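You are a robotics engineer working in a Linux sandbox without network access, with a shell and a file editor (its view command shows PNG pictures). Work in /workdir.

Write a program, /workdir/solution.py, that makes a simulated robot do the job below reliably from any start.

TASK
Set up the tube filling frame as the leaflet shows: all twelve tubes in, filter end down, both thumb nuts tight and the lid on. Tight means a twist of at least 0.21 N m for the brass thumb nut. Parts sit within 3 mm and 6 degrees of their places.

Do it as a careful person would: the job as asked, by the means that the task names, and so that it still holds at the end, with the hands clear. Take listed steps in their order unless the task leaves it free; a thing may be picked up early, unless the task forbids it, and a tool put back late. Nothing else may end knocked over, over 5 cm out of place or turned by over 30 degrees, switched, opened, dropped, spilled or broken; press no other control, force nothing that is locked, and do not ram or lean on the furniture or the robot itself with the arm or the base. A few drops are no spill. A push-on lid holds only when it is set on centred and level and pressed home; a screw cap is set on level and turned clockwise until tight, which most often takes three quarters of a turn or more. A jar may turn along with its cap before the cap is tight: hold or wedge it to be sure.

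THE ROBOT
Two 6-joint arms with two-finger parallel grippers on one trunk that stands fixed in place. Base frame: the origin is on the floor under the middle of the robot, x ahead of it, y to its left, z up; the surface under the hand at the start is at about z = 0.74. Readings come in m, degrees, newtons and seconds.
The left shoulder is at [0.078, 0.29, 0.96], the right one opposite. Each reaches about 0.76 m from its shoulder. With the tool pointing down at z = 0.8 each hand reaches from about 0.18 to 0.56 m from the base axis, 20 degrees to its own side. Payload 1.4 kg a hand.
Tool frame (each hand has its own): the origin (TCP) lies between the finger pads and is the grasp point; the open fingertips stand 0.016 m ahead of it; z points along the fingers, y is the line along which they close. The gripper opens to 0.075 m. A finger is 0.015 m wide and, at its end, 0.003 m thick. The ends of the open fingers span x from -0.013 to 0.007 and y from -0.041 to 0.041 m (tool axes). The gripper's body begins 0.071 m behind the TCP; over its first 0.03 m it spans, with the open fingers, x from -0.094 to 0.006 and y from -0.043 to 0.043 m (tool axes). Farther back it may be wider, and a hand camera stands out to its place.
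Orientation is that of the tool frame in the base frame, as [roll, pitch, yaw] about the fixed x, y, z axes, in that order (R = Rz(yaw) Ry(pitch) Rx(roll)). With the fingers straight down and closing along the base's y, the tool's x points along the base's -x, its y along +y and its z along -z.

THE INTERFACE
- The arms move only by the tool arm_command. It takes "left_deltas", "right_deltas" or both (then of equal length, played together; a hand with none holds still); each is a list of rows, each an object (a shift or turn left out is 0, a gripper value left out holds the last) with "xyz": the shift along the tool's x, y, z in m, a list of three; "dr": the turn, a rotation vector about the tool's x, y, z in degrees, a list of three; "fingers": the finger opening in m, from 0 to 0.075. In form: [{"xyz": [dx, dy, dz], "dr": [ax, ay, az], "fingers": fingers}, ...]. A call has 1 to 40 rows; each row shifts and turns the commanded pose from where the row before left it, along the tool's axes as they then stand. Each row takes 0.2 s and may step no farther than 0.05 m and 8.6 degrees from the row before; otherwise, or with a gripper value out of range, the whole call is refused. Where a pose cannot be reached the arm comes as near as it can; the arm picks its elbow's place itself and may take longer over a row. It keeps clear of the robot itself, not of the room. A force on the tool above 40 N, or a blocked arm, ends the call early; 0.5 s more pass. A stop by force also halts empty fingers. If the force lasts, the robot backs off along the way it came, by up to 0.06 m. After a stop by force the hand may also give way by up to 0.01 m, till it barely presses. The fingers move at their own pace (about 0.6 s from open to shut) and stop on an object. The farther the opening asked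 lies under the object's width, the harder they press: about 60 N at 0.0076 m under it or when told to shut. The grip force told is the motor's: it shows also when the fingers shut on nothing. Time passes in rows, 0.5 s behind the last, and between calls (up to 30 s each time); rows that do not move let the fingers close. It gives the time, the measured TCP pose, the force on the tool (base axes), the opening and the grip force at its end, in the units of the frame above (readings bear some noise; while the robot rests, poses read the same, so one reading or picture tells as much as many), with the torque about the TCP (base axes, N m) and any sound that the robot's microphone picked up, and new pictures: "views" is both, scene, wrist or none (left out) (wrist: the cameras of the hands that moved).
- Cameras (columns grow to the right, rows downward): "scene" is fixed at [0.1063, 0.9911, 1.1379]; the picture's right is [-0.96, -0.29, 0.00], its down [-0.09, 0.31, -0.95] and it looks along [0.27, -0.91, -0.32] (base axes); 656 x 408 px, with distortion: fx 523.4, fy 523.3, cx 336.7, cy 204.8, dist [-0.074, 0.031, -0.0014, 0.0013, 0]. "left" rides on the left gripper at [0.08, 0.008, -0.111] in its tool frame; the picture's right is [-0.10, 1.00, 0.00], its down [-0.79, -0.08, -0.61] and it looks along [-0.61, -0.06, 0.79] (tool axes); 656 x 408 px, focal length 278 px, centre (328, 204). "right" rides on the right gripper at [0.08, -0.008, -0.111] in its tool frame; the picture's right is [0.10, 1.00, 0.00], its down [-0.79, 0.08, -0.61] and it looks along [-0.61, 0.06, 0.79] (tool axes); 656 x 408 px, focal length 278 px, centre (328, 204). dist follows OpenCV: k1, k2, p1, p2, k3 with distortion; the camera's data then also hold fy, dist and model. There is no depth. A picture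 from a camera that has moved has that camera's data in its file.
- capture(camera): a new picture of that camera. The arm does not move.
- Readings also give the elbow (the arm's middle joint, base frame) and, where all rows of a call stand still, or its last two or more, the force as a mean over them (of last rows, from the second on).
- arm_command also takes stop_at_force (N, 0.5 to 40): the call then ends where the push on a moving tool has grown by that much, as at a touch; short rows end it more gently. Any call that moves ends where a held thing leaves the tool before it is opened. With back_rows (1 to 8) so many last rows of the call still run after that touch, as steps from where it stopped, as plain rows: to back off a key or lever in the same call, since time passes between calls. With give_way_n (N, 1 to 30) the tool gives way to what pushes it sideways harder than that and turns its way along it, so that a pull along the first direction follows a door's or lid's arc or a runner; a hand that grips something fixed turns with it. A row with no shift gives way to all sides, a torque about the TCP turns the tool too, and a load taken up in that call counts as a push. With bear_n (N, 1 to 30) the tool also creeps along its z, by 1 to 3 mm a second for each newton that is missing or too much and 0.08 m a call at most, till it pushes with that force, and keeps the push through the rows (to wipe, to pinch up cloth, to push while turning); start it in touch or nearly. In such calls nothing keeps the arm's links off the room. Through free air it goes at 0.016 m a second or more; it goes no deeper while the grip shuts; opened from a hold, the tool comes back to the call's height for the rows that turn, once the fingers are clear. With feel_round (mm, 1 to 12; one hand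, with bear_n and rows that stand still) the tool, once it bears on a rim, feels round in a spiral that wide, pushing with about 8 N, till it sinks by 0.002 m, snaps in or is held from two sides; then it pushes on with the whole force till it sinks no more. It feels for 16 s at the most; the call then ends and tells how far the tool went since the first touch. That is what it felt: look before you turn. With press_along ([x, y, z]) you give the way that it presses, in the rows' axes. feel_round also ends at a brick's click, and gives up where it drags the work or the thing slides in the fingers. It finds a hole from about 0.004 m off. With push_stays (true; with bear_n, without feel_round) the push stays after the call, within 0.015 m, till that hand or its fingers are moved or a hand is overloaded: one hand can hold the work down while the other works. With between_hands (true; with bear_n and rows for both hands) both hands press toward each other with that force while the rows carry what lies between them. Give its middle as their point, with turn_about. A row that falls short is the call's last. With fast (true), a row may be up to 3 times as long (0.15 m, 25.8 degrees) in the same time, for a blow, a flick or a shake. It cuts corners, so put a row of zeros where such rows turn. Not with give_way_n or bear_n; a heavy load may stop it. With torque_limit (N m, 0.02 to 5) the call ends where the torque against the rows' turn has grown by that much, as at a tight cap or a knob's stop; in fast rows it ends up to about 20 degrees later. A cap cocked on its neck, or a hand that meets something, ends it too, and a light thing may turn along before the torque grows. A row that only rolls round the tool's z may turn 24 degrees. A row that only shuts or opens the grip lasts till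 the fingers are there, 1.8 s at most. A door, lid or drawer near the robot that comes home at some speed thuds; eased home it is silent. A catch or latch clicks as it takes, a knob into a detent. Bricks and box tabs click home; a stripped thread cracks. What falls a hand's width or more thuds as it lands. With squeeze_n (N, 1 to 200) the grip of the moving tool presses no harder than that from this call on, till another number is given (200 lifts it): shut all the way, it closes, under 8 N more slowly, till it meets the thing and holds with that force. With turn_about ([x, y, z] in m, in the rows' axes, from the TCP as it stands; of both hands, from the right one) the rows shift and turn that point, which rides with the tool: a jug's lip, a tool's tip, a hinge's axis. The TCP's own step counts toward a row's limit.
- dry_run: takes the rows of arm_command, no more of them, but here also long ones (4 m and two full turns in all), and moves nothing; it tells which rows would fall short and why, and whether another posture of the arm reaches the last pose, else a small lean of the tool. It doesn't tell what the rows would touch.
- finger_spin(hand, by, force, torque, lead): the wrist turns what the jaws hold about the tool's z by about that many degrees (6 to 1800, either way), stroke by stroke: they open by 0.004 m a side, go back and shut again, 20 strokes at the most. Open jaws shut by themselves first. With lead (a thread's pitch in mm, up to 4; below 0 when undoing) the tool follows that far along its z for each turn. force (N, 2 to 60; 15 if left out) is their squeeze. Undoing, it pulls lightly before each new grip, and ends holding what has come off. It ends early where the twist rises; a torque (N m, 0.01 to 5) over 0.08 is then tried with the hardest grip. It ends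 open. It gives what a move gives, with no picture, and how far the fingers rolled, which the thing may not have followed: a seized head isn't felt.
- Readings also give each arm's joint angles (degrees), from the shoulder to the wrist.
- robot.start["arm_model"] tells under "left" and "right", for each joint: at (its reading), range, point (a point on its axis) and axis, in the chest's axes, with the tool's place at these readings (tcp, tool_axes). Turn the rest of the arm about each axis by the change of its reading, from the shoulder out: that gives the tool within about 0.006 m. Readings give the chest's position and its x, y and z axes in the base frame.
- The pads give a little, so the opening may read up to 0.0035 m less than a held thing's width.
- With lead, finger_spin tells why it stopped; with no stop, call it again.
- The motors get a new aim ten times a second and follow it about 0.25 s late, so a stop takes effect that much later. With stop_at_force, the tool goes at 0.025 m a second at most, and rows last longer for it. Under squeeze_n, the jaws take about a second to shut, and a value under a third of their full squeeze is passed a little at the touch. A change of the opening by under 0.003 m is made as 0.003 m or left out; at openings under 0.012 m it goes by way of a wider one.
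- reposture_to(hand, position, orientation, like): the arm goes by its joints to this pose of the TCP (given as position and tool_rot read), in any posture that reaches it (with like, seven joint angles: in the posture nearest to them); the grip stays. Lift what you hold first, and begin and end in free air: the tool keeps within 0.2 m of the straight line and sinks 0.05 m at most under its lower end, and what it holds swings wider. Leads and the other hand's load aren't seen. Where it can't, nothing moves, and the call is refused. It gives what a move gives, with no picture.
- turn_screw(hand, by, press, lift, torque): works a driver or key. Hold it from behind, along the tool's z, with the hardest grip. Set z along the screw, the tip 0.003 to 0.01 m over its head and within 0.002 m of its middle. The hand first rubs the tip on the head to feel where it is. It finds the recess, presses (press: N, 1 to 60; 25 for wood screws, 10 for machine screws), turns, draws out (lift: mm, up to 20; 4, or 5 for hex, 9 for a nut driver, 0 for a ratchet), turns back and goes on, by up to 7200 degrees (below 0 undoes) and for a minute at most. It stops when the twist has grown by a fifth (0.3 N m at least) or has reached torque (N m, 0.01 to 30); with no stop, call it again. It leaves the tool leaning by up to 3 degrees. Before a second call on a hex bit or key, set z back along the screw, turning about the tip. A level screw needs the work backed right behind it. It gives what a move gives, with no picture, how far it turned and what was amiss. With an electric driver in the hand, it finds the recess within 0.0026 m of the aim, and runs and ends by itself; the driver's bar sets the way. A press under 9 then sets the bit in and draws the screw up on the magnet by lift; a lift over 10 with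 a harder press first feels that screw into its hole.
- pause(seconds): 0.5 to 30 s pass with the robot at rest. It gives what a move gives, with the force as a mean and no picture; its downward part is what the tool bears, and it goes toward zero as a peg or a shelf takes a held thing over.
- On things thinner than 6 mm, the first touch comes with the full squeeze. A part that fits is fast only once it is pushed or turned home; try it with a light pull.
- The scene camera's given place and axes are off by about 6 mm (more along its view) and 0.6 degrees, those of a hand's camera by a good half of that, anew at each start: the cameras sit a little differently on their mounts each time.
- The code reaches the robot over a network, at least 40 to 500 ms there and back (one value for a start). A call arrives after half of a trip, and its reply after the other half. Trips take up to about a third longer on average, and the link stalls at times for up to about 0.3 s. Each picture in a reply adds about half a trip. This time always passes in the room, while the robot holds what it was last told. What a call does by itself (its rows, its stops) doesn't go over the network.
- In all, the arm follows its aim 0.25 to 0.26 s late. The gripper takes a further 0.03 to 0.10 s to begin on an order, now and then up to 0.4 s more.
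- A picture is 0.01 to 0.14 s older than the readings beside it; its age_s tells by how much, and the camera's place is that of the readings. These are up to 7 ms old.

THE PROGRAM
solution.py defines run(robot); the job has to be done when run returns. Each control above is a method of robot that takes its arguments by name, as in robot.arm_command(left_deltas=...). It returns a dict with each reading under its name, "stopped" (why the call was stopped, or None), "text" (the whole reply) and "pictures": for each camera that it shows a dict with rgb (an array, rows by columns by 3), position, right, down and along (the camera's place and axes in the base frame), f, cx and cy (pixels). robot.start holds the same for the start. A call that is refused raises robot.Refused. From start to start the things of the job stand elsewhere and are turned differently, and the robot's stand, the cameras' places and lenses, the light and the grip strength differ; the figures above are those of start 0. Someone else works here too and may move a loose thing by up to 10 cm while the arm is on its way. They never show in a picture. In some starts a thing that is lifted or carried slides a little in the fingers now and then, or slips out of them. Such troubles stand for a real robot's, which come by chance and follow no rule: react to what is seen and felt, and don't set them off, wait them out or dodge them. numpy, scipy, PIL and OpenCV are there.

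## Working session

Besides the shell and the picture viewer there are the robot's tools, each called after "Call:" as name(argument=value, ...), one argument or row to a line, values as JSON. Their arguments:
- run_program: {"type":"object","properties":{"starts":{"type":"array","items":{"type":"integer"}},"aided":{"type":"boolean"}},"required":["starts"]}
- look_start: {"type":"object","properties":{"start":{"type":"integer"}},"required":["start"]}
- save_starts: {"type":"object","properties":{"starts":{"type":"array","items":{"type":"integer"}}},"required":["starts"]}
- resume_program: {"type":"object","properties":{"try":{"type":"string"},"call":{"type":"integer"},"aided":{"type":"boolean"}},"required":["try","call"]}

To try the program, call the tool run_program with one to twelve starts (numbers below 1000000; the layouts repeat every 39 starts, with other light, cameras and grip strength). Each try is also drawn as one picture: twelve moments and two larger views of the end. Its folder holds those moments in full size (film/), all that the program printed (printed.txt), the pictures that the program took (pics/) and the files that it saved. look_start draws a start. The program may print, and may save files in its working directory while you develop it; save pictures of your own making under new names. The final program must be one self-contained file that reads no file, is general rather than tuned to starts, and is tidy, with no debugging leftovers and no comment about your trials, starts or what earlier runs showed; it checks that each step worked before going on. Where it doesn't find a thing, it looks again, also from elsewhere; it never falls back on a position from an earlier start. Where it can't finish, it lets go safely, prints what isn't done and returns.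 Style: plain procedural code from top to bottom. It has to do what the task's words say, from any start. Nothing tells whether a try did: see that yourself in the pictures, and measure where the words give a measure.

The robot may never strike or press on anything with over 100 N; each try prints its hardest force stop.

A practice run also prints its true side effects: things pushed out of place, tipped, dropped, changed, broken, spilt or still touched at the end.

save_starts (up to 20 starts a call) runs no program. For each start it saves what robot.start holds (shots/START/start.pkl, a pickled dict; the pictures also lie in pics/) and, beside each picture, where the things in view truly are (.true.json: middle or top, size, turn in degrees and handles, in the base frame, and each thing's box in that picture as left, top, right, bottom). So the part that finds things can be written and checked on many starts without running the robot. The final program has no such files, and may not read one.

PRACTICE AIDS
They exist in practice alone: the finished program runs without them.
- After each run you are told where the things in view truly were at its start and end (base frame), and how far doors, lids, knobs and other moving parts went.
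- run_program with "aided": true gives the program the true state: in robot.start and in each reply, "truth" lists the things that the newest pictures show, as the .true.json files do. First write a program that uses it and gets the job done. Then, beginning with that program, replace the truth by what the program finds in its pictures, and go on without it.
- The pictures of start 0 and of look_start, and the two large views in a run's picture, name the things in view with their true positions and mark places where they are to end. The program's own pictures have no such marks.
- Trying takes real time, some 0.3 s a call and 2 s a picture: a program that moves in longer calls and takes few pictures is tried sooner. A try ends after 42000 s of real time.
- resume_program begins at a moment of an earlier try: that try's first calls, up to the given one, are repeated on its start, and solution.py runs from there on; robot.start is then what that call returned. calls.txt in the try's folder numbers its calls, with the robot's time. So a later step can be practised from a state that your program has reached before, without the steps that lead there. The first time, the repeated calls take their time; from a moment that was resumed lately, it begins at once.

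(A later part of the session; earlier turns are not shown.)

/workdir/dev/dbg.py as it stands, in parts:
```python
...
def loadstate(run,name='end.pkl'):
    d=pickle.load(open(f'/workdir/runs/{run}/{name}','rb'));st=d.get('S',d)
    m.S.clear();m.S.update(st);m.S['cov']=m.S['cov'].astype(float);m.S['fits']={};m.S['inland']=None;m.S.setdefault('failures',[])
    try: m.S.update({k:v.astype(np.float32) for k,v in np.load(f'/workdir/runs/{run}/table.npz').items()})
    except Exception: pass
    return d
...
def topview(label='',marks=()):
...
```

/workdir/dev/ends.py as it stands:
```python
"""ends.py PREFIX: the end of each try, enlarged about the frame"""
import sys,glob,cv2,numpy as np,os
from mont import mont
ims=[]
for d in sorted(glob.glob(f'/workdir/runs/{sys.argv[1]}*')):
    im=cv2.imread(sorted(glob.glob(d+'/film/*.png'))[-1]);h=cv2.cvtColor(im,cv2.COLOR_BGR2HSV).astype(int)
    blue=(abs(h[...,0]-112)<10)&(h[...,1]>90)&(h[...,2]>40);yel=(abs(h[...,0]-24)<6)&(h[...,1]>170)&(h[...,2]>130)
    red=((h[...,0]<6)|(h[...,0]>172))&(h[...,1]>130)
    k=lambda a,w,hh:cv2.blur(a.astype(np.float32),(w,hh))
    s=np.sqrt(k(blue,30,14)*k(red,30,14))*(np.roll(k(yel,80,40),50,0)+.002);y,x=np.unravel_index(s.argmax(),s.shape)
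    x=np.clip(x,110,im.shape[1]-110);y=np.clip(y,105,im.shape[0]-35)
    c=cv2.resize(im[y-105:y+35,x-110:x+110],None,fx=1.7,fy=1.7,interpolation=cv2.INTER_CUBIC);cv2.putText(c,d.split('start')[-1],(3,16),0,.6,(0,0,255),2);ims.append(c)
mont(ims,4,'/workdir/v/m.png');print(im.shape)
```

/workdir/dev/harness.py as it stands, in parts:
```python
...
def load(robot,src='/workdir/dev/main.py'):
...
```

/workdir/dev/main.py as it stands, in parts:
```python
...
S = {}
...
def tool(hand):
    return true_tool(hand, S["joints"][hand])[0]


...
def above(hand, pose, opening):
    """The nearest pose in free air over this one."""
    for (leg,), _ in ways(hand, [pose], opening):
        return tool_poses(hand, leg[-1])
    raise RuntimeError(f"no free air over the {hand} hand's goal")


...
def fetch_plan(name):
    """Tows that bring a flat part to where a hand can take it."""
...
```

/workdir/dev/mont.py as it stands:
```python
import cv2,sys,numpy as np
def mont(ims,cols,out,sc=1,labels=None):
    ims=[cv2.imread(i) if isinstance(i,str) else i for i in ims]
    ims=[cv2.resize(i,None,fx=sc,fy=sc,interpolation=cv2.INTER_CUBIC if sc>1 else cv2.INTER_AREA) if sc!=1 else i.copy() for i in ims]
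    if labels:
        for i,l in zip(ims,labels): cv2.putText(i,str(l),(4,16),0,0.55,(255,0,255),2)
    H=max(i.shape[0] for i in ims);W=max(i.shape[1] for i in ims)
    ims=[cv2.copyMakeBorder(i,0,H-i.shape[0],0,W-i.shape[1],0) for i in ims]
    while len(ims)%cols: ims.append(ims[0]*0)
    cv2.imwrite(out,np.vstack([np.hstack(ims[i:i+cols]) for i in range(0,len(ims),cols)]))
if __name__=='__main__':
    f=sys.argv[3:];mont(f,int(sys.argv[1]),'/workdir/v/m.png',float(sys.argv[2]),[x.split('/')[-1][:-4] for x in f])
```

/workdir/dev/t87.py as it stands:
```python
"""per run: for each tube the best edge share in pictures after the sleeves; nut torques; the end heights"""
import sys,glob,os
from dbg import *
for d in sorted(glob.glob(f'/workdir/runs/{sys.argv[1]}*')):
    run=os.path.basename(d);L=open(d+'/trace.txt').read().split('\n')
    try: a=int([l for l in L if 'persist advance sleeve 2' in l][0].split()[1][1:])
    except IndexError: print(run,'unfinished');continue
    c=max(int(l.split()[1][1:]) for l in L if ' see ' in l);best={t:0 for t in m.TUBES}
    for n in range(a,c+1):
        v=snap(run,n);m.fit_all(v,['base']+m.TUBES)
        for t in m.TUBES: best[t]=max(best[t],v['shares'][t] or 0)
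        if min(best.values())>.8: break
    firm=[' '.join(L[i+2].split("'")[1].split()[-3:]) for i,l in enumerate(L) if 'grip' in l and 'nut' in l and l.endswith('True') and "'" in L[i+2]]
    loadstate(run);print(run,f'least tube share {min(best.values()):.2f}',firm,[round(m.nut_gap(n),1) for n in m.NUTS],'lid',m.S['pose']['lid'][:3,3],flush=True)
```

```bash
cd /workdir; cat src/d_move.py src/h_end.py; cat dev/dbg.py | head -80; cat dev/mock.py
```

```text
# ---------------------------------------------------------------- moving

FRICTION = np.array([0.03, 0.22, 0.1, 0.4, 0.36, 0.45]) * DEG
STIFFNESS = np.array([80, 80, 80, 10, 10, 10])
ELBOW_SCATTER = 0.22 * DEG


def pointing(x, y, z, yaw, tilt=0, lean=0):
    """A tool pose with the fingers down, tilted away from the camera and leaning toward one finger (degrees)."""
    return shift(x, y, z) @ turn(2, yaw * DEG) @ turn(1, (180 - tilt) * DEG) @ turn(0, lean * DEG)


def control(name, **arguments):
    try:
        note_readings(getattr(S["robot"], name)(**arguments))
    except S["robot"].Refused as refusal:
        raise RuntimeError(f"the robot refuses: {refusal}") from refusal
    return S["reply"]


def command(hand, aims, fingers=None, look=False, **options):
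    """Send rows that lead the commanded pose through these joint readings."""
    for start in range(0, len(aims), 40):
        poses = link_frames(hand, np.vstack([S["aim"][hand], aims[start:start + 40]]))[6]
        steps = [to_step(step) for step in inverse(poses[:-1]) @ poses[1:]]
        rows = [dict(xyz=(step[3:] / 1000).round(7).tolist(), dr=(step[:3] / DEG).round(5).tolist()) for step in steps]
        if fingers is not None and start == 0:
            rows[0]["fingers"] = fingers / 1000
        views = "wrist" if look and start + 40 >= len(aims) else "none"
        reply = control("arm_command", **{hand + "_deltas": rows}, views=views, **options)
        S["aim"][hand] = aims[start:start + 40][-1]
        if reply["stopped"] or "out of reach" in reply["text"]:
            S["aim"][hand], S["slack"][hand], S["bias"][hand] = S["joints"][hand], np.zeros(6), np.zeros(6)
            if not reply["stopped"]:
                # as after a stop, make the commanded pose the measured one
                control("reposture_to", hand=hand, position=reply[hand + "_position"],
                        orientation=reply[hand + "_tool_rot"], like=reply[hand + "_joint angles"])
            if reply["stopped"] or np.any(np.round(steps, 6)):
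                raise RuntimeError(reply["stopped"] or "out of reach")
    return picture(hand, reply["pictures"]) if look else None


def picture(hand, pictures=()):
    if hand not in pictures:
        pictures = S["robot"].capture(camera=hand)["pictures"]
    return make_view(hand, pictures[hand])


def set_fingers(hand, opening, rows=2, look=False, **options):
    return command(hand, np.tile(S["aim"][hand], (rows, 1)), opening, look, **options)


def timed(hand, leg, speed):
    """One posture for each row of a leg, easing in and out."""
    poses = link_frames(hand, leg)[6]
    turns = np.arccos((((poses[1:, :3, :3] * poses[:-1, :3, :3]).sum((1, 2)) - 1) / 2).clip(-1, 1))
    gaps = np.maximum(length(np.diff(poses[:, :3, 3], axis=0)) / speed, turns / (min(7.5, 0.4 * speed) * DEG))
    gaps = np.maximum(gaps, abs(np.diff(leg, axis=0)).max(1) / (8 * DEG))
    progress = np.r_[0, np.cumsum(gaps + 1e-9)]
    for count in itertools.count(1):
        paces = np.minimum(1, np.minimum(np.arange(count) + 1, count - np.arange(count)) / 3)
        if paces.sum() >= progress[-1]:
            marks = np.cumsum(paces) / paces.sum() * progress[-1]
            return np.array([np.interp(marks, progress, column) for column in leg.T]).T


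def drive(hand, readings, bias=None, rest=1, **options):
    """Move through joint readings, the first being the present ones, aiming ahead of the joints' friction.

    The aim keeps its present offset from the readings, unless another is given for the end.
    """
    offset, slack, aims = S["aim"][hand] - S["slack"][hand] - readings[0], S["slack"][hand], []
    offsets = np.linspace(offset, offset if bias is None else bias, len(readings))
    for before, after, offset in zip(readings, readings[1:], offsets[1:]):
        slack = np.where(abs(after - before) > 0.01 * DEG, FRICTION * np.sign(after - before), slack)
        aims.append(after + offset + slack)
    S["slack"][hand] = slack
    return command(hand, np.array(aims + aims[-1:] * rest), **options)


def droop(hand, joints):
    """How far the aim has to lie beyond these readings to bear the hand's load."""
    return -gravity_torques(hand, joints, loads(hand)) / STIFFNESS


def learn_bias(hand):
    """At rest in free air, note how far the readings stay behind the aim."""
    lag = S["aim"][hand] - S["slack"][hand] - S["joints"][hand] - droop(hand, S["joints"][hand])
    S["bias"][hand] = (S["bias"][hand] + lag.clip(-3 * DEG, 3 * DEG)) / 2


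def follow(hand, legs, speeds=40, afresh=False, **options):
    """Move along legs of true joint angles at so many mm a row. Afresh, the aim sheds what a touch has added."""
    angles = np.vstack([legs[0][:1]] + [timed(hand, *each) for each in zip(legs, np.broadcast_to(speeds, len(legs)))])
    if joint_room(hand, angles).min() < min(-4 * DEG, joint_room(hand, angles[0]) - 3 * DEG):
        raise RuntimeError(f"the {hand} arm can't reach there")
    readings = np.array([readings_at(hand, each) for each in angles])
    return drive(hand, readings, S["bias"][hand] + droop(hand, readings[-1]) if afresh else None, **options)


def slide(hand, goal, speed=12, **options):
    """Move the tool straight to a pose."""
    return follow(hand, [straight(hand, tool(hand), goal)], speed, **options)


def travel(hand, goal, opening=None, look=False):
    """Move the tool to a pose by a free way, slowly near things. The fingers change their opening only in free air."""
    legs = route(hand, goal, S["opening"][hand] if opening is None else max(opening, S["opening"][hand]))
    legs = [(leg, speed) for leg, speed in zip(legs, [24] + [30 if children(hand) else 42] * (len(legs) - 2) + [16])
            if abs(leg[-1] - leg[0]).max() > 0.02 * DEG]
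    if opening is not None and abs(opening - S["opening"][hand]) > 2 and len(legs) > 1:
        follow(hand, *zip(legs.pop(0)), rest=0)
    if not legs:
        return set_fingers(hand, opening, look=look)
    view = follow(hand, *zip(*legs), True, rest=2, fingers=opening, look=look)
    learn_bias(hand)
    return view


def rise(hand, look=False):
    """Take the hand and its load up into free air."""
    return travel(hand, above(hand, tool(hand), S["opening"][hand]), look=look)


def levers(hand, point):
    """How a point of the tool moves with each joint."""
    pose, jacobian = true_tool(hand, S["joints"][hand])
    twists = jacobian[:, ARM_SLOT[hand]][:, OFFSET]
    return np.cross(twists[:3].T, apply(pose, point)).T + twists[3:]


def bear(hand, force, point=(0, 0, 0)):
    """Stay in place and push with a force in N, by aiming as far beyond as the soft joints give."""
    joints = S["joints"][hand]
    bias = S["bias"][hand] + droop(hand, joints) + force @ levers(hand, point) / 1000 / STIFFNESS
    drive(hand, np.tile(joints, (6, 1)), bias)


def touches(hand):
    return S["reply"][hand + "_contact_force"][2] > 10


def creep(hand, point, miss):
    """Shift a point of the tool a little in free air, sparing the sticky wrist joints."""
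    if touches(hand):
        raise RuntimeError(f"the {hand} hand has met something")
    arm = levers(hand, point)[:, :3]
    change = np.pad(np.linalg.solve(arm.T @ arm + 25 ** 2 * np.eye(3), arm.T @ miss), (0, 3))
    if abs(change).max() > 15 * DEG:
        raise RuntimeError(f"the {hand} hand is far from its aim")
    drive(hand, S["joints"][hand] + np.linspace(0, change, 2 + int(length(miss) / 4)), rest=0)


def settle(hand, goal, point=(0, 0, 0), within=1.0, turned=1.5):
    """Correct the tool till a point of it is where the goal has it. Gives whether it was there already.

    The elbow comes to rest somewhere else after every move, so its share of the miss is only partly made up for.
    """
    for attempt in range(5):
        miss, scatter = apply(goal, point) - apply(tool(hand), point), ELBOW_SCATTER * levers(hand, point)[:, 2]
        weighted = np.linalg.solve(within ** 2 * np.diag([1, 1, 4]) + np.outer(scatter, scatter), miss)
        if length(to_step(inverse(tool(hand)) @ goal)[:3]) > turned * DEG and attempt < 3:
            slide(hand, goal, 4, rest=2)
        elif miss @ weighted > 1:
            creep(hand, point, 0.9 * miss - 0.35 * scatter * (scatter @ weighted))
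        else:
            return attempt == 0
    return False


def park(hand):
    goal = pointing(230, 440 * SIDE[hand], 270, 35 * SIDE[hand])
    if length(tool(hand)[:3, 3] - goal[:3, 3]) > 40:
        travel(hand, goal)


# ---------------------------------------------------------------- looking

# x, y, z, yaw, tilt and lean of the left hand; the right one mirrors them
SURVEY = ((290, 130, 245, -5, 0, 0), (440, 110, 215, -20, 18, 0), (480, 330, 215, -70, 15, -12),
          (520, 380, 215, 15, 22, 0), (340, 230, 215, 60, 0, 10), (280, 440, 235, -10, -6, 0))


def fit_all(view, names):
    view["shares"].update({name: fit(view, name) for name in list(names)})


def missing():
    return [name for name in PARTS[:10] if name not in S["pose"]]


def pin_room(name):
    """Pictures tell only how things lie to each other. Take one part's pose as given, lest all drift off the map."""
    jacobian = where_with_jacobian(name)[1]
    cross = S["cov"] @ jacobian.T
    shrink(cross, jacobian @ cross, np.diag(spread((90, 90, 0.1), (0.7, 0.7, 100)) ** -2))


def survey():
    """Look over the table with both hands, find all parts and learn the errors of the arms."""
    S["ground"] = with_robot(160)
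    for hand in SIDE:
        fit(make_view(hand, S["robot"].start["pictures"][hand]), hand)
    for hand in SIDE:
        fit(set_fingers(hand, 0, 5, look=True, squeeze_n=10), hand)
    prior, views = remember(), []
    park("right")
    for hand, side in SIDE.items():
        for x, y, z, yaw, tilt, lean in SURVEY[::side]:
            views.append(travel(hand, pointing(x, side * y, z, side * yaw, tilt, side * lean), look=True))
        park(hand)
    for number, play in enumerate((8, 4, 1, 1)):
        S["fits"].clear()
        for view in views:
            age_filter(view["hand"], np.inf, play)
            fit_all(view, S["pose"])
            for name in missing():
                if name in ("block", "pad", "lid", "base") and number < 3:
                    note_camera(view)
                    detect([view], name)
            note_camera(view)
        if number == 2:
            map_table(views)
            for name, _ in itertools.product(missing(), range(3)):
                if name not in S["pose"]:
                    detect(views, name)
        else:
            solve_afresh(views, prior, max(1, play / 2))
    map_table(views)
    for name in children(None)[:1]:
        pin_room(name)




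# ---------------------------------------------------------------- nuts, lid and the whole job

TRAY_PLATE, PITCH, STROKE_OPENING = 9, 1.25, 39
# torques in N m, as read: of a nut that is down, and the most that the wrist's friction takes
DOWN_TWIST, MOST_FRICTION = 0.15, 0.13
# torques beyond that friction: the aim, what will do where the grip slips, and the limit
TWIST, LEAST_TWIST, TWIST_LIMIT = 0.32, 0.25, 0.55


def stroke_plan(name):
    """The longest clockwise turn that a hand can give a nut: its cost, the hand, and the tool's poses about the nut.

    A nearly straight arm holds its height badly, so it is only used where nothing else will do.
    """
    maps, centre, plans = obstacles([name]), upright(name), [(np.inf, None, None)]
    for hand, tilt, (least_bend, toll) in itertools.product(SIDE, (0, 8, 16, 25, 35, 45), ((47, 0), (41, 1), (0, 3))):
        tools = turn(2, azimuth(hand, centre) + np.arange(100, -101, -5) * DEG) @ gripping(-2, 16.5, 0, tilt)
        angles = true_joints(hand, centre @ tools)
        good = ((pose_costs(hand, centre @ tools, STROKE_OPENING, maps) < IMPOSSIBLE)
                & (joint_room(hand, angles) > 3 * DEG) & (angles[:, 2] > least_bend * DEG))
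        tools = tools[max(np.split(np.arange(len(good)), np.flatnonzero(~good)), key=len)[1:]]
        if len(tools) > 6 and pose_costs(hand, shift(0, 0, 40) @ centre @ tools[len(tools) // 2]) < IMPOSSIBLE:
            plans.append((30 / len(tools) + tilt / 40 + toll, hand, tools))
    return min(plans, key=lambda plan: plan[0])


def nut_gap(name):
    return (where(name) - where("tray"))[2, 3] - TRAY_PLATE


def swing(hand, name, tools, end, speed=40, **options):
    """Turn the hand about a nut, from the nearest of these poses to the one with this number."""
    start = (tools[:, :3, :3] * tool(hand)[:3, :3]).sum((1, 2)).argmax()
    numbers = np.r_[np.arange(start, end, 1 if end > start else -1)[1:], end]
    angles = true_joints(hand, upright(name) @ tools[numbers])
    return follow(hand, [np.vstack([angles_now(hand), angles])], speed, **options)


def stroke(hand, name, tools, enough=None):
    """Grip a nut and turn it. Gives how far the hand turned, and the torques that it felt.

    A light grip turns it in one go, and slips once it is down. Where a torque is asked for, a firm grip turns it
    step by step, till that has been felt twice.
    """
    observe(swing(hand, name, tools, 0, look=True, rest=2))
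    for _ in range(3):
        settle(hand, upright(name) @ tools[0], within=1.2)
        if abs(upright(name) @ tools[0] - tool(hand))[2, 3] < 3:
            break
    grip(hand, name, bool(enough))
    start, twists = tool(hand), [0]
    try:
        for end in range(1, len(tools)) if enough else [len(tools) - 1]:
            swing(hand, name, tools, end, 5 if enough else 40, torque_limit=TWIST_LIMIT)
            twists.append(S["reply"][hand + "_torque"][2])
            if enough and sorted(twists)[-2] > enough:
                break
    except RuntimeError:
        twists.append(TWIST_LIMIT * ("torque" in (S["reply"]["stopped"] or "")))
    set_fingers(hand, STROKE_OPENING, 3)
    turned = (heading(start) - heading(tool(hand)) + 0.5) % (2 * np.pi) - 0.5
    S["pose"][name][2, 3] -= np.clip(nut_gap(name), 0, PITCH * max(turned, 0) / (2 * np.pi))
    loosen(name, spread(0, (0, 0, 0.5)))
    return turned, twists[1:]


def run_down(hand, name, tools):
    """Turn a nut till it is felt or seen to be down. Gives the torque that the wrist's friction took."""
    left, twists = np.inf, []
    while left > 0 and not (twists and twists[-1] > DOWN_TWIST and nut_gap(name) < 1):
        turned, felt = stroke(hand, name, tools)
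        left, twists = min(left - max(turned, 0.5), 2 * np.pi * (nut_gap(name) / PITCH + 1.5)), twists + felt
    return min(np.median(twists), MOST_FRICTION)


def tighten(name):
    """Screw a nut down, first putting it back if it has come off. Gives whether it is tight on the tray."""
    if not advance(name):
        return False
    _, hand, tools = stroke_plan(name)
    if hand is None:
        raise RuntimeError("no hand can turn the nut")
    middle = len(tools) // 2
    make_room(hand, upright(name) @ tools)
    if not approach(hand, name, inverse(where(name)) @ upright(name) @ tools[middle], STROKE_OPENING):
        return False
    come_down(hand, upright(name) @ tools[middle])
    friction, twists = run_down(hand, name, tools), [0]
    for _ in range(2 + 80 // len(tools)):
        twists = sorted(twists + stroke(hand, name, tools, friction + TWIST)[1])
        if twists[-2] > friction + TWIST:
            break
    observe(swing(hand, name, tools, middle, look=True, rest=2))
    rise(hand)
    if twists[-2] < friction + LEAST_TWIST or nut_gap(name) > 2:
        raise RuntimeError("the nut doesn't come tight")
    return True


def assemble(done):
    """Do the leaflet's steps, and note each one that is done."""
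    if "survey" not in done:
        survey()
        done.append("survey")
    for step in STEPS[len(done):]:
        if step == "base":
            persist(station_base)
        elif step.startswith("tight"):
            persist(tighten, step[6:])
        else:
            persist(advance, next_tube() if kind(step) == "tube" else step)
        done.append(step)


def withdraw(hand):
    """Set down what a hand still holds, and take it away from the work."""
    free_hand(hand)
    set_down_strays(children(OTHER[hand]))
    park(hand)


STEPS = ["survey", "base", "pad", "block"] + TUBES + SLEEVES + ["tray"] + NUTS + ["tight " + n for n in NUTS] + ["lid"]


def run(robot):
    begin(robot)
    done = []
    try:
        assemble(done)
    except MISHAPS as mishap:
        print("Giving up:", mishap, "- not done:", ", ".join(STEPS[len(done):]))
    for hand in sorted(SIDE, key=children, reverse=True):
        try:
            withdraw(hand)
        except MISHAPS as mishap:
            print(f"The {hand} hand isn't clear:", mishap)
import cv2,numpy as np,pickle,time
import main as m
from mont import mont
np.set_printoptions(precision=2,suppress=True,linewidth=170)
def overlay(view,sc=1,names=None,label=''):
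    im=view['rgb'].astype(np.uint8)[...,::-1].copy()
    e=cv2.Canny(view['mask'].astype(np.uint8)*255,1,2)>0;im[e]=(255,255,0)
    if sc!=1: im=cv2.resize(im,None,fx=sc,fy=sc,interpolation=cv2.INTER_CUBIC)
    C=m.true_camera(view)[0];B=m.occluders(C)
    for n in names or m.S['pose']:
        L=m.outline(view,n,m.inverse(C)@m.where(n),B)
        if not len(L['pixels']): continue
        o,f=m.find_edges(view,L,2)
        for u,g in zip(L['pixels'],f&(abs(o)<1)): cv2.circle(im,tuple(np.int32(((u+.5)*sc-.5)*8)),6,(0,255,0) if g else (255,0,255),-1,cv2.LINE_AA,3)
    if label: cv2.putText(im,label,(4,im.shape[0]-8),0,.5,(0,255,255),1)
    return im
def planar(n):
    M=m.where(n);return np.r_[M[:3,3],np.degrees(m.heading(M))]
def loadstate(run,name='end.pkl'):
    d=pickle.load(open(f'/workdir/runs/{run}/{name}','rb'));st=d.get('S',d)
    m.S.clear();m.S.update(st);m.S['cov']=m.S['cov'].astype(float);m.S['fits']={};m.S['inland']=None;m.S.setdefault('failures',[])
    try: m.S.update({k:v.astype(np.float32) for k,v in np.load(f'/workdir/runs/{run}/table.npz').items()})
    except Exception: pass
    return d
def snap(run,n):
    d=loadstate(run,f'snap/{n:03d}.pkl');return m.make_view(d['hand'],dict(d['pic'],rgb=cv2.imread(f'/workdir/runs/{run}/snap/{n:03d}.png')[...,::-1]))
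COL=dict(base=(200,90,40),pad=(40,40,220),block=(255,255,255),rack=(90,160,210),tube=(0,0,0),sleeve=(20,20,20),tray=(170,170,170),nut=(0,150,200),lid=(0,230,255))
def topview(label='',marks=()):
    g=m.S['ground'];im=np.dstack([np.clip(150-g*.4,0,255)]*3).astype(np.uint8);im[m.S['inland']>0]=(120,170,140)
    P=lambda p:((np.array(p)[...,:2]-m.GRID_CORNER)[...,::-1]/m.CELL).round().astype(np.int32)
    for n in sorted(m.S['pose'],key=lambda n:m.where(n)[2,3]):
        for pts in m.PART_POINTS[m.kind(n)]:
            h=cv2.convexHull(P(m.apply(m.where(n),pts)));cv2.fillConvexPoly(im,h,COL[m.kind(n)]);cv2.polylines(im,[h],True,(60,60,60),1)
    for h in m.SIDE:
        for r in (490,534,690): cv2.circle(im,P(m.SHOULDER[h][:3,3]),int(r/2),(255,255,0) if r<600 else (255,0,255),1)
    for n,pose,c in marks:
        cv2.polylines(im,[cv2.convexHull(P(m.apply(pose,m.PART_POINTS[m.kind(n)][0])))],True,c,1)
    im=np.ascontiguousarray(im[::-1,::-1][20:420,50:750]);cv2.putText(im,str(label),(4,16),0,.55,(0,255,255),1);return im
import pickle,numpy as np
from scipy.spatial.transform import Rotation as Ro
class Mock:
    Refused=ValueError
    def __init__(s,m,n=0):
        s.m=m;s.start=pickle.load(open(f'/workdir/shots/{n}/start.pkl','rb'));s.r=dict(s.start);s.calls=0;s.t=0;s.hook=None
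    def reply(s,hands=()):
        return dict(s.r,stopped=None,text='',time_s=s.t,pictures={h:s.start['pictures'][h] for h in hands})
    def capture(s,camera): return s.reply([camera])
    def arm_command(s,views='none',**k):
        s.calls+=1;hands=[]
        for h in('left','right'):
            if h+'_deltas' not in k: continue
            rows=k[h+'_deltas'];assert 1<=len(rows)<=40;hands.append(h)
            R=Ro.from_euler('xyz',s.r[h+'_tool_rot'],degrees=True);p=np.array(s.r[h+'_position'])
            for w in rows:
                d,a=np.array(w.get('xyz',[0,0,0])),np.array(w.get('dr',[0,0,0]))
                assert np.linalg.norm(d)<=.05 and np.linalg.norm(a)<=8.6,(d,a)
                p=p+R.apply(d);R=R*Ro.from_rotvec(a,degrees=True)
                if 'fingers' in w: assert 0<=w['fingers']<=.075;s.r[h+'_opening']=w['fingers']
            s.r[h+'_position']=list(p);s.r[h+'_tool_rot']=list(R.as_euler('xyz',degrees=True));s.t+=.2*len(rows)+.7
        if s.hook: s.hook(k)
        return s.reply(hands if views=='wrist' else ())
```

```bash
cd /workdir; cat src/c_space.py src/f_watch.py; cat dev/remap.py dev/sim2.py
```

```text
# ---------------------------------------------------------------- free space

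CELL, GRID_CORNER, GRID_SHAPE = 2.0, np.array([-100.0, -800.0]), (550, 850)
GRID = np.dstack([*(GRID_CORNER[:, None, None] + CELL * np.indices(GRID_SHAPE)), np.zeros(GRID_SHAPE)])
# margins sideways and upward: for grasps, for narrow ways, for wide ways, and round the centres of the arm's balls
MARGINS = ((4, 0.9), (12, 12), (24, 25), (56, 55))
SMALL_PARTS_TOP = 60
HAND_BALLS = np.array([(-44, 0, -120, 45), (-45, 0, -60, 68), (-12, 0, -10, 45), (45, 0, -120, 25), (88, 0, -120, 25)])
BALL_RADII = np.r_[[radius for _, _, radius in ARM_BALLS], HAND_BALLS[:, 3]]


def cells(points):
    index = ((points[..., :2] - GRID_CORNER) / CELL + 0.5).astype(int)
    return index[..., 0].clip(0, GRID_SHAPE[0] - 1), index[..., 1].clip(0, GRID_SHAPE[1] - 1)


def distance_from(mask):
    return CELL * cv2.distanceTransform((~mask).astype(np.uint8), cv2.DIST_L2, 5)


def lattice(low, high, spacing):
    """Points on the faces of a box."""
    axes = [np.linspace(a, b, int(np.ceil((b - a) / spacing)) + 1) for a, b in zip(low, high)]
    points = np.stack(np.meshgrid(*axes), -1).reshape(-1, 3)
    return points[((points == low) | (points == high)).any(1)]


def solid_points(solid):
    form, _, x, y, half_x, half_y, bottom, top = solid
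    if form != "rod":
        return lattice((x - half_x, y - half_y, bottom), (x + half_x, y + half_y, top), 14)
    return np.array([(x + half_x * np.cos(a), y + half_y * np.sin(a), z) for a in np.arange(12) * np.pi / 6
                     for z in np.linspace(bottom, top, 4)])


PART_POINTS = {part: [solid_points(solid) for solid in solids] for part, solids in SOLIDS.items()}
BODY_POINTS = np.vstack([lattice(low, high, 11) for low, high in HAND_BOXES])
FINGER_POINTS = np.array([(x, y, z) for z in (16, 12, 8, 3, -2, -8, -14, -21, -29, -37, -45, -53, -61)
                          for front, back, thickness in [[np.interp(-z, -FINGER[:, 0], row) for row in FINGER.T[1:]]]
                          for x in np.linspace(back, front, 2 + int((front - back) / 9)) for y in (0, thickness)])


def hand_points(hand, opening):
    finger = FINGER_POINTS + (0, opening / 2, 0)
    return np.vstack([finger, finger * (1, -1, 1), BODY_POINTS * (1, SIDE[hand], 1)])


def part_points(name):
    """Points on a part and on all that it carries, in its own frame."""
    carried = [apply(S["pose"][child], part_points(child)) for child in children(name)]
    return np.vstack(PART_POINTS[kind(name)] + carried)


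def carrier(name):
    """The hand that carries a part, or None."""
    return name if name is None or name in SIDE else carrier(S["parent"][name])


def part_heights(names):
    heights = np.zeros(GRID_SHAPE, np.float32)
    shapes = [apply(where(name), points) for name in names for points in PART_POINTS[kind(name)]]
    for points in sorted(shapes, key=lambda shape: shape[:, 2].max()):
        hull = cv2.convexHull(((points[:, :2] - GRID_CORNER)[:, ::-1] * 16 / CELL).round().astype(np.int32))
        cv2.fillConvexPoly(heights, hull, float(points[:, 2].max()), shift=4)
    return heights


def standing(skip=()):
    return [name for name in S["pose"] if carrier(name) is None and name not in skip]


def with_robot(heights):
    x, y = GRID[..., 0], GRID[..., 1]
    return np.where(x > 170, heights, np.where((x < 100) & (abs(y) < 70), 900, 150)).astype(np.float32)


def map_table(views):
    """Find the bare table by its wood. What stands behind it is taken to be tall, the more so the farther back.

    The strips that the parts themselves hide count as bare.
    """
    votes, chances = np.zeros((2,) + GRID_SHAPE)
    for view in views:
        points = apply(inverse(view["camera"]), GRID)
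        index = pixel_index(view, project(view, points))
        seen = (points[..., 2] > 50) & (length(points) < 2.8 * view["camera"][2, 3]) & ~known_pixels(view, ())[index]
        votes += seen & (view["maps"][WOOD][index] > 0.6)
        chances += seen
    wood = (votes > 0.3 * chances) | (distance_from(part_heights(standing()) > 0) < np.where(chances, 12, 40))
    wood = distance_from(distance_from(distance_from(wood) > 3) > 12) < 9
    contours = cv2.findContours(wood.astype(np.uint8), cv2.RETR_EXTERNAL, cv2.CHAIN_APPROX_NONE)[0]
    bare = cv2.fillPoly(np.zeros(GRID_SHAPE, np.uint8), [max(contours, key=cv2.contourArea)], 1) > 0
    behind = ~bare & (bare.cumsum(0) > 0)
    aside = ~bare.any(0)
    heights = np.where(behind, np.minimum(100 + 2.5 * distance_from(~behind), 300), 110 * aside)
    S.update(ground=with_robot(heights), inland=distance_from(~bare) - distance_from(bare))


def obstacles(skip=()):
    """For each margin, the height that a point has to keep."""
    heights, maps, reached = np.maximum(S["ground"], part_heights(standing(skip))), [], 0
    disc = np.hypot(*np.indices((5, 5)) - 2) < 2.3
    for sideways, upward in MARGINS:
        heights, reached = cv2.dilate(heights, disc.astype(np.uint8), iterations=(sideways - reached) // 4), sideways
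        maps.append(np.maximum(heights, SMALL_PARTS_TOP * (sideways == 24)) + upward)
    return maps


def balls(hand, angles):
    centres = [arm_balls(hand, angles), apply(link_frames(hand, angles)[6], HAND_BALLS[:, :3])]
    return apply(stand_error(hand), np.concatenate(centres, -2))


def tool_poses(hand, angles):
    return stand_error(hand) @ link_frames(hand, angles)[6]


def angles_now(hand):
    return true_joints(hand, tool(hand))


def crowding(hand, angles, points, maps, level):
    """For rows of joint angles, how many of these tool points and of the arm's balls come too near to things.

    The wrist also has to stay ahead of the shoulder's axis, where the arm would change its posture.
    """
    places = apply(tool_poses(hand, angles).astype(np.float32), points)
    centres = balls(hand, angles)[:, :len(ARM_BALLS)]
    lower = np.where((points[:, 2] < -10) & (level == 0), 4, 0)
    at_shoulder = (length(places[..., :2] - SHOULDER[hand][:2, 3]) < 95) & (places[..., 2] < 290)
    wrists = (link_frames(hand, angles)[4] - SHOULDER[hand])[:, :2, 3]
    folded = wrists[:, 0] * np.cos(angles[:, 0]) + wrists[:, 1] * np.sin(angles[:, 0]) < 70
    return ((at_shoulder | (places[..., 2] - lower < maps[level][cells(places)])).sum(1)
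            + (centres[..., 2] < maps[3][cells(centres)]).sum(1) + folded)


def arm_gap(hand, angles):
    """For rows of joint angles, the gap to the other arm and to what that carries."""
    other = OTHER[hand]
    held = [apply(where(name), part_points(name)[::9]) for name in children(other)]
    centres = np.vstack([balls(other, angles_now(other))] + held)
    radii = np.r_[BALL_RADII, np.zeros(len(centres) - len(BALL_RADII))]
    return (length(balls(hand, angles)[:, :, None] - centres) - BALL_RADII[:, None] - radii).min((1, 2))


def line(start, end, step=3 * DEG):
    return np.linspace(start, end, 2 + int(abs(end - start).max() / step))


def straight(hand, start, end):
    """Joint angles along a straight way of the tool."""
    step = to_step(inverse(start) @ end)
    count = 2 + int(length(step[3:]) / 8 + length(step[:3]) / (3 * DEG))
    return true_joints(hand, np.array([start @ to_pose(share * step) for share in np.linspace(0, 1, count)]))


def way_out(hand, pose, points, maps, level):
    """The way from a pose up into free air, as joint angles.

    Where it has to, it bends toward the shoulder or back along the fingers; a narrow way may also bend aside.
    """
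    rises, room = np.arange(0, 240, 8), min(0, joint_room(hand, true_joints(hand, pose)))
    rooms = (room - 0.2 * DEG, max(room - 2.5 * DEG, -3.5 * DEG))
    inward, slants = (SHOULDER[hand] - pose)[:3, 3], np.array((45, -45, 90, -90) if level == 1 else ())
    backs = unit(np.vstack([inward, -pose[:3, 2], apply(turn(2, slants * DEG), inward)])[:, :2])
    bends = ((0, 0), (0.25, 40), (0.25, 16), (0.7, 40), (0.7, 16), (1.5, 40), (0.7, 0), (0.7, 72))
    for least_room, back, (slope, knee) in itertools.product(rooms, backs, bends):
        angles = true_joints(hand, shift(*np.outer(back, slope * np.maximum(rises - knee, 0)), rises) @ pose)
        angles = angles[np.cumprod(joint_room(hand, angles) > least_room) > 0]
        free = np.flatnonzero(crowding(hand, angles, points, maps, level) == 0)
        if len(free) and not (slope and crowding(hand, angles[1 + knee // 8:free[0] + 1], points, maps, 0).any()):
            return angles[:free[0] + 1]
    return None


def connect(hand, start, end, points, maps, level):
    """Legs in joint space from one free posture to another, found by growing a random tree from each."""
    least_gap = min(60, *arm_gap(hand, np.array([start, end])) - 1)

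    def free(first, second):
        angles = line(first, second, 2 * DEG)
        return all((crowding(hand, some, points, maps, level) == 0).all() and (arm_gap(hand, some) > least_gap).all()
                   for some in (angles[::-5], angles))

    def nearest(tree, angles):
        return tree[length((np.array([way[-1] for way in tree]) - angles) * (1, 1, 1, 0.6, 0.5, 0.3)).argmin()]

    trees, random = ([[start]], [[end]]), np.random.default_rng(0)
    way = [start, end] if free(start, end) else None
    for attempt in range(0 if way else 900):
        target = start + random.uniform(-0.2, 1.2) * (end - start) + random.normal((0, -0.4, 0, 0, 0, 0), 0.3)
        target[3] = np.pi - random.uniform(-10, 55) * DEG - target[1] - target[2]
        branch = nearest(trees[attempt % 2], target)
        target = branch[-1] + (target - branch[-1]) * min(1, random.uniform(0.1, 0.9) / length(target - branch[-1]))
        if joint_room(hand, target) > 5 * DEG and free(branch[-1], target):
            trees[attempt % 2].append(branch + [target])
            other = nearest(trees[1 - attempt % 2], target)
            if free(target, other[-1]):
                way = (branch + [target] + other[::-1])[::-1 if attempt % 2 else 1]
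                break
    legs = []
    while way and len(way) > 1:
        last = next((i for i in range(len(way) - 1, 1, -1) if free(way[0], way[i])), 1)
        legs, way = legs + [line(way[0], way[last])], way[last:]
    return legs


def ways(hand, poses, opening):
    """For wide margins and then for narrow ones: the ways out of these poses, with what is needed to join them."""
    maps = obstacles()
    held = [apply(S["pose"][name], part_points(name)) for name in children(hand)]
    points = np.vstack([hand_points(hand, opening)] + held)
    for level in (2, 1):
        legs = [way_out(hand, pose, points, maps, level) for pose in poses]
        if all(leg is not None for leg in legs):
            yield legs, (points, maps, level)


def above(hand, pose, opening):
    """The nearest pose in free air over this one."""
    for (leg,), _ in ways(hand, [pose], opening):
        return tool_poses(hand, leg[-1])
    raise RuntimeError(f"no free air over the {hand} hand's goal")


def route(hand, goal, opening):
    """Legs in joint space that take the hand and its load out, across and down to a pose."""
    for (out, back), space in ways(hand, (tool(hand), goal), opening):
        across = connect(hand, out[-1], back[-1], *space)
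        if across:
            return [out] + across + [back[::-1]]
    raise RuntimeError(f"no free way for the {hand} hand")


# ---------------------------------------------------------------- keeping track of the parts

SURE = 0.6
TABLE_MIDDLE = np.array([480.0, 50, 0])


def odd_rests(name):
    """How else a part may rest than upright on the table: a tube in the rack, a fallen nut on head and neck or rim."""
    lying = (shift(-15, 0, 8.6) @ turn(1, 71.8 * DEG), shift(-15, 0, 14.25) @ turn(1, 90 * DEG)) if name in NUTS else ()
    return [shift(0, 0, 6)] if name in TUBES else [turn(2, yaw * DEG) @ pose for pose in lying for yaw in YAWS[::2]]


def bulk(view, name):
    """Of a part and the long parts on it, those that a picture should show, the plainest first.

    The rack is faint against the table, so its tubes stand for it.
    """
    members = children(name) if name == "rack" else [name] + [child for child in children(name) if child in LONG_PARTS]
    return sorted((member for member in members if view["shares"][member] is not None),
                  key=view["weights"].get, reverse=True)


def agreement(view, name):
    """The share of their edges that fit."""
    weights = np.array([view["weights"][member] for member in bulk(view, name)])
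    return weights @ [view["shares"][member] for member in bulk(view, name)] / max(weights.sum(), 1)


def refit(view, name, deviations, frame=None):
    """Fit a part that may have shifted a little."""
    before, shares, needed = remember(), dict(view["shares"]), max(0.66, agreement(view, name) + 0.1)
    loosen(name, deviations, frame)
    plainest = bulk(view, name)[0]
    share = fit(view, plainest, search=True)
    if (share or 0) >= SURE:
        fit_all(view, [member for member in family(name) if member != plainest])
        view["shares"][plainest] = share
        if agreement(view, name) >= needed:
            return True
    S.update(before)
    view["shares"] = shares
    return False


def observe(view):
    """Correct the filter by a picture. Notes which parts it shows in their places, and which it should have shown."""
    held = children("left") + children("right")
    for name in held:
        loosen(name, spread(0.25, 0.25))
    fit_all(view, S["pose"])
    if max((share for share in view["shares"].values() if share is not None), default=1) < SURE:
        view.update(picture(view["hand"]))
        fit_all(view, S["pose"])
    note_camera(view)
    for name in children(None) + held:
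        pose, share = where(name), agreement(view, name)
        if share >= SURE or not bulk(view, name):
            continue
        if name in held:
            if not refit(view, name, spread(4, 4)):
                refit(view, name, spread((2, 14, 2), (6, 1, 6)), tool(S["parent"][name]) @ shift(0, 0, 6))
        elif length(pose[:3, 3] - view["camera"][:3, 3]) < 520 and not refit(view, name, on_table(3, 4)):
            if share < 0.4 and name != "rack" and detect([view], name, pose[:2, 3], 130, odd_rests(name)):
                fit_all(view, family(name))
            elif share < 0.35:
                S["doubted"].add(name)
    view["hidden"] = {name for name, share in view["shares"].items() if share is None}
    view["shown"] = {name for name, share in view["shares"].items() if max(share or 0, agreement(view, name)) >= SURE}
    S["doubted"] -= view["shown"]
    return view


def viewpoint(hand, points, owners, across):
    """A free pose from which this hand's camera has these points near and in plain sight, and its cost.

    It looks across a given direction if it can, and stays where it is unless another place is clearly better.
    """
    random, maps, count = S["random"], obstacles(), 1500
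    centre = points.mean(0)
    yaws = azimuth(hand, shift(*centre)) / DEG + random.uniform(-85, 85, count)
    poses = pointing(0, 0, 0, yaws, random.uniform(-25, 50, count))
    rays = unit(np.c_[random.uniform((-0.8, -0.55), (0.8, -0.12), (count, 2)), np.ones(count)])
    rays *= random.uniform(200, 520, (count, 1))
    poses[:, :3, 3] = centre - apply(poses @ S["mount"][hand], rays[:, None])[:, 0]
    poses[0] = tool(hand)
    cameras, angles = poses @ S["mount"][hand], true_joints(hand, poses)
    local, sights = apply(inverse(cameras), points), centre - cameras[:, :3, 3]
    right, down = (local[..., :2] / np.maximum(local[..., 2:], 1)).transpose(2, 0, 1)
    framed = (abs(right) < 1.1) & (down > -0.68) & (down < np.minimum(0.7 * abs(right) - 0.1, 0.4))
    costs = length(sights) / 100 + 8 * (1 - framed.mean(1)) + pose_costs(hand, poses) + 0.3 * length(angles - angles[0])
    if across is None:
        costs += random.uniform(0, 0.7, count) + 3 * (length(poses[:, :3, 3] - poses[0, :3, 3]) < 30)
    else:
        costs += 5 * (unit(sights) @ unit(across)) ** 2 + (1 if S["failures"] else -0.7) * (np.arange(count) == 0)
    chosen = np.argsort(costs)[:400]
    chosen = chosen[(costs[chosen] < IMPOSSIBLE) & (arm_gap(hand, angles[chosen]) > 75 - 12 * (chosen == 0))]
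    chosen = chosen[(crowding(hand, angles[chosen], hand_points(hand, 0), maps, 2) == 0) | (chosen == 0)][:40]
    centres, found = balls(OTHER[hand], angles_now(OTHER[hand])), [(np.inf, None)]
    for i in chosen:
        sight = np.linspace(cameras[i, :3, 3], points, 15)[:-2]
        covered = (length(sight[:, :, None] - centres) < 0.8 * BALL_RADII).any((0, 2))
        faces = occluders(cameras[i])
        faces = [each[~np.isin(faces[2] // 10, [PARTS.index(name) for name in owners])] for each in faces]
        covered |= hidden(faces, local[i], np.full(len(points), -1))
        found.append((costs[i] + 8 * covered.mean(), poses[i]))
    return min(found, key=lambda each: each[0])


def look_at(points, owners=(), hands=SIDE, across=None):
    """Take a picture of some points with the free hand that sees them better."""
    options = [(*viewpoint(hand, points, owners, across), hand) for hand in hands if not children(hand)]
    _, pose, hand = min(options, key=lambda option: option[0])
    if pose is None:
        raise RuntimeError("no place to look from")
    return observe(picture(hand) if np.allclose(pose, tool(hand)) else travel(hand, pose, 0, look=True))


def look_at_part(name, hands=SIDE):
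    return look_at(apply(where(name), part_points(name)[::11]), family(name), hands)


def forget(name):
    for member in family(name)[::-1]:
        S["last"][member] = where(member)[:3, 3]
        del S["pose"][member], S["parent"][member]
        S["doubted"].discard(member)


def confirm(name):
    """Look at a part, twice if need be. One that doesn't show is given up, unless it carries others."""
    if any(name in look_at_part(name)["shown"] for _ in range(2)):
        return True
    if not children(name):
        forget(name)
    return False


def search(name):
    """Find a part that isn't where it was thought to be: near its last place first, then all over the table."""
    centre, views = where(name)[:3, 3] if name in S["pose"] else S["last"].get(name, TABLE_MIDDLE), []
    support = SEATS[kind(name)][0] if kind(name) in SEATS else None
    for seat in seat_poses(name) if support == "base" or support and seated(support) else ():
        if length(seat[:2, 3] - centre[:2]) < 20:
            set_pose(name, support, seat, spread(0.5, (0.5, 0.5, 2)))
            if confirm(name):
                return
    for radius in (60, 110, 110, 160, 220, 300, 700, 700, 700, 700, 700, 700):
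        spots = GRID[::10, ::10][(S["inland"][::10, ::10] > 0)]
        spots = spots[length(spots[:, :2] - centre[:2]) < max(radius, length(spots[:, :2] - centre[:2]).min() + 60)]
        middle = spots[S["random"].integers(len(spots))] if radius > 150 else spots.mean(0)
        views = views[-5:] + [look_at(spots[length(spots - middle) < 120])]
        if len(views) > 1 and detect(views, name, centre[:2], radius + 60, odd_rests(name)) and confirm(name):
            return
    raise RuntimeError(f"the {kind(name)} is nowhere to be seen")


def locate(name):
    """Make sure of where a part is."""
    if not confirm(name):
        search(name)


def clear_doubts():
    for name in PARTS:
        if name not in S["pose"]:
            search(name)
    for name in standing():
        if name in S["doubted"] and (name != "rack" or children(name)):
            locate(name)


"""recompute the table maps of logged surveys with the present code -> pool/RUN.pkl"""
import sys,glob,os,sim
from dbg import *
os.makedirs('pool',exist_ok=True)
for d in sorted(sum([glob.glob(f'/workdir/runs/{p}*') for p in sys.argv[1:]],[])):
    run=os.path.basename(d)
    if not os.path.exists(d+'/ck') or not os.listdir(d+'/ck') or not os.path.exists(d+'/snap/016.pkl'): continue
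    ck=sim.first(run);st=pickle.load(open(f'{d}/{ck}','rb'))['S']
    if len(st['pose'])<22 or st['parent']['pad'] is not None: print('skip',run);continue
    views=[snap(run,n) for n in range(5,17)];loadstate(run,ck);old=m.S['ground']
    for v in views:
        m.age_filter(v['hand'],np.inf);m.fit_all(v,m.S['pose']);m.note_camera(v)
    loadstate(run,ck);m.map_table(views)
    pickle.dump((ck,m.S['ground'].astype(np.float16),m.S['inland'].astype(np.float16)),open(f'pool/{run}.pkl','wb'))
    print(run,'cells freed',int(((old>0)&(m.S['ground']==0)).sum()),'added',int(((old==0)&(m.S['ground']>0)).sum()),flush=True)
"""kinematic dry runs on mixed layouts: sim2.py SEED.. or sim2.py A-B"""
import sys,glob,os,sim
from dbg import *
def pool():
    if os.path.exists('/workdir/dev/pool.pkl'): return pickle.load(open('/workdir/dev/pool.pkl','rb'))
    P={}
    for r in sorted(glob.glob('/workdir/runs/040*')+glob.glob('/workdir/runs/037*')):
        r=os.path.basename(r);loadstate(r,sim.first(r));near=m.GRID[:,425,0][m.S['inland'][:,425]>0].min()
        P[r]=(near,{n:planar(n)[[0,1,3]]-(near,0,0) for n in m.PARTS[:10]})
    pickle.dump(P,open('/workdir/dev/pool.pkl','wb'));return P
P=pool();RUNS=sorted(P)
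def mutate(seed):
    rng=np.random.default_rng(seed);host=RUNS[seed%len(RUNS)];near,own=P[host]
    while 1:
        placed=[]
        for n in ['rack','block','pad','base','tray','lid']+m.NUTS+m.SLEEVES:
            d=m.distance_from(m.part_heights(placed)>0) if placed else np.full(m.GRID_SHAPE,99.)
            for k in range(300):
                x,y,a=(own if n in('rack','block','pad') else P[RUNS[rng.integers(len(RUNS))]][1])[n]+(near,0,0)+rng.normal(size=3)*(20,25,10)
                m.S['pose'][n]=m.flat(x,y,a*m.DEG);c=m.cells(m.apply(m.where(n),m.PART_POINTS[m.kind(n)][0]))
                r=min(m.length((m.where(n)-m.SHOULDER[h])[:2,3]) for h in m.SIDE)
                if d[c].min()>21 and m.S['inland'][c].min()>12 and r<dict(rack=470,base=610,block=600,pad=730,tray=750,lid=620).get(n,725): break
            else: break
            placed.append(n)
        else: return f'{seed}:{host[-3:]}'
if __name__=='__main__':
    a=sys.argv[1:];seeds=range(*map(int,a[0].split('-'))) if '-' in a[0] else list(map(int,a));ims=[]
    for s in seeds:
        im=sim.dry(RUNS[s%len(RUNS)],len(seeds)==1,lambda:mutate(s))
        if len(seeds)<7: ims.append(im)
    if ims: mont(ims,2,'/workdir/v/m.png')
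```

```bash
cd /workdir/dev; export PYTHONPATH=.:$PYTHONPATH; python3 -c "import build"; awk 'length>120{print FILENAME": "FNR}' ../src/*.py; python3 t87.py 049; cat > t88.py <<'E'
from dbg import *
loadstate('049_start342')
print(m.S['opening'])
try: print(m.above('left', m.tool('left'), 52.6)[:3,3], m.tool('left')[:3,3])
except Exception as e: print('FAIL',e)
loadstate('049_start337')
ck,g,i=pickle.load(open('pool/049_start337.pkl','rb'));m.S['ground']=g.astype(np.float32);m.S['inland']=i.astype(np.float32);m.S['failures']=[]
t=time.time();mv,bl=m.fetch_plan('tray');print(len(mv),bl,time.time()-t)
cv2.imwrite('/workdir/v/m.png',topview('337'))
E
python3 t88.py; python3 ends.py 049; ls /workdir/v | head -30
```

```text
049_start337 least tube share 0.87 [] [np.float64(-9.5), np.float64(-9.7)] lid [ 414.96 -216.      0.03]
049_start338 least tube share 0.85 ['0.40 0.45 0.58', '0.34 0.43 0.48'] [np.float64(-0.0), np.float64(0.0)] lid [-0.34  0.08 16.11]
049_start342 unfinished
049_start343 least tube share 0.81 ['0.31 0.42 0.46', '0.40 0.38 0.45'] [np.float64(-0.1), np.float64(0.1)] lid [-0.39  0.39 15.77]
049_start344 least tube share 0.85 ['0.39 0.50', '0.33 0.55 0.47'] [np.float64(-0.2), np.float64(-0.2)] lid [-0.17 -0.35 15.56]
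049_start346 least tube share 0.82 ['0.33 0.49 0.51', '0.35 0.39 0.43'] [np.float64(-0.4), np.float64(-0.1)] lid [ 0.23 -0.14 16.27]
049_start348 least tube share 0.83 ['0.39 0.35 0.45', '0.35 0.46 0.41'] [np.float64(0.1), np.float64(0.1)] lid [-0.58  0.43 16.69]
049_start349 least tube share 0.85 ['0.35 0.50 0.42', '0.28 0.45 0.51'] [np.float64(0.2), np.float64(-0.2)] lid [ 0.39  0.53 16.12]
049_start350 least tube share 0.84 ['0.33 0.42 0.52', '0.34 0.44 0.41'] [np.float64(-0.3), np.float64(-0.0)] lid [ 0.79 -0.22 15.76]
049_start355 least tube share 0.85 ['0.28 0.43 0.47', '0.38 0.52 0.60'] [np.float64(-0.4), np.float64(-0.1)] lid [ 0.52 -0.26 16.6 ]
049_start357 least tube share 0.80 ['0.36 0.51 0.49', '0.31 0.36 0.40'] [np.float64(0.1), np.float64(-0.1)] lid [ 0.58 -0.64 16.05]
049_start365 least tube share 0.80 ['0.39 0.46 0.44', '0.26 0.40 0.40'] [np.float64(-0.1), np.float64(0.2)] lid [-0.37 -0.28 16.12]
{'left': 52.6, 'right': 40.300000000000004}
[610.59 273.77 136.09] [621.11 261.71  32.09]
2 [] 5.191500186920166
(400, 640, 3)
a.png
leaf.png
m.png
m0.png
m1.png
m41.png
m43.png
m44.png
m53.png
m65.png
m68.png
m70.png
m75.png
s0_left.png
s0_right.png
s0_scene.png
```

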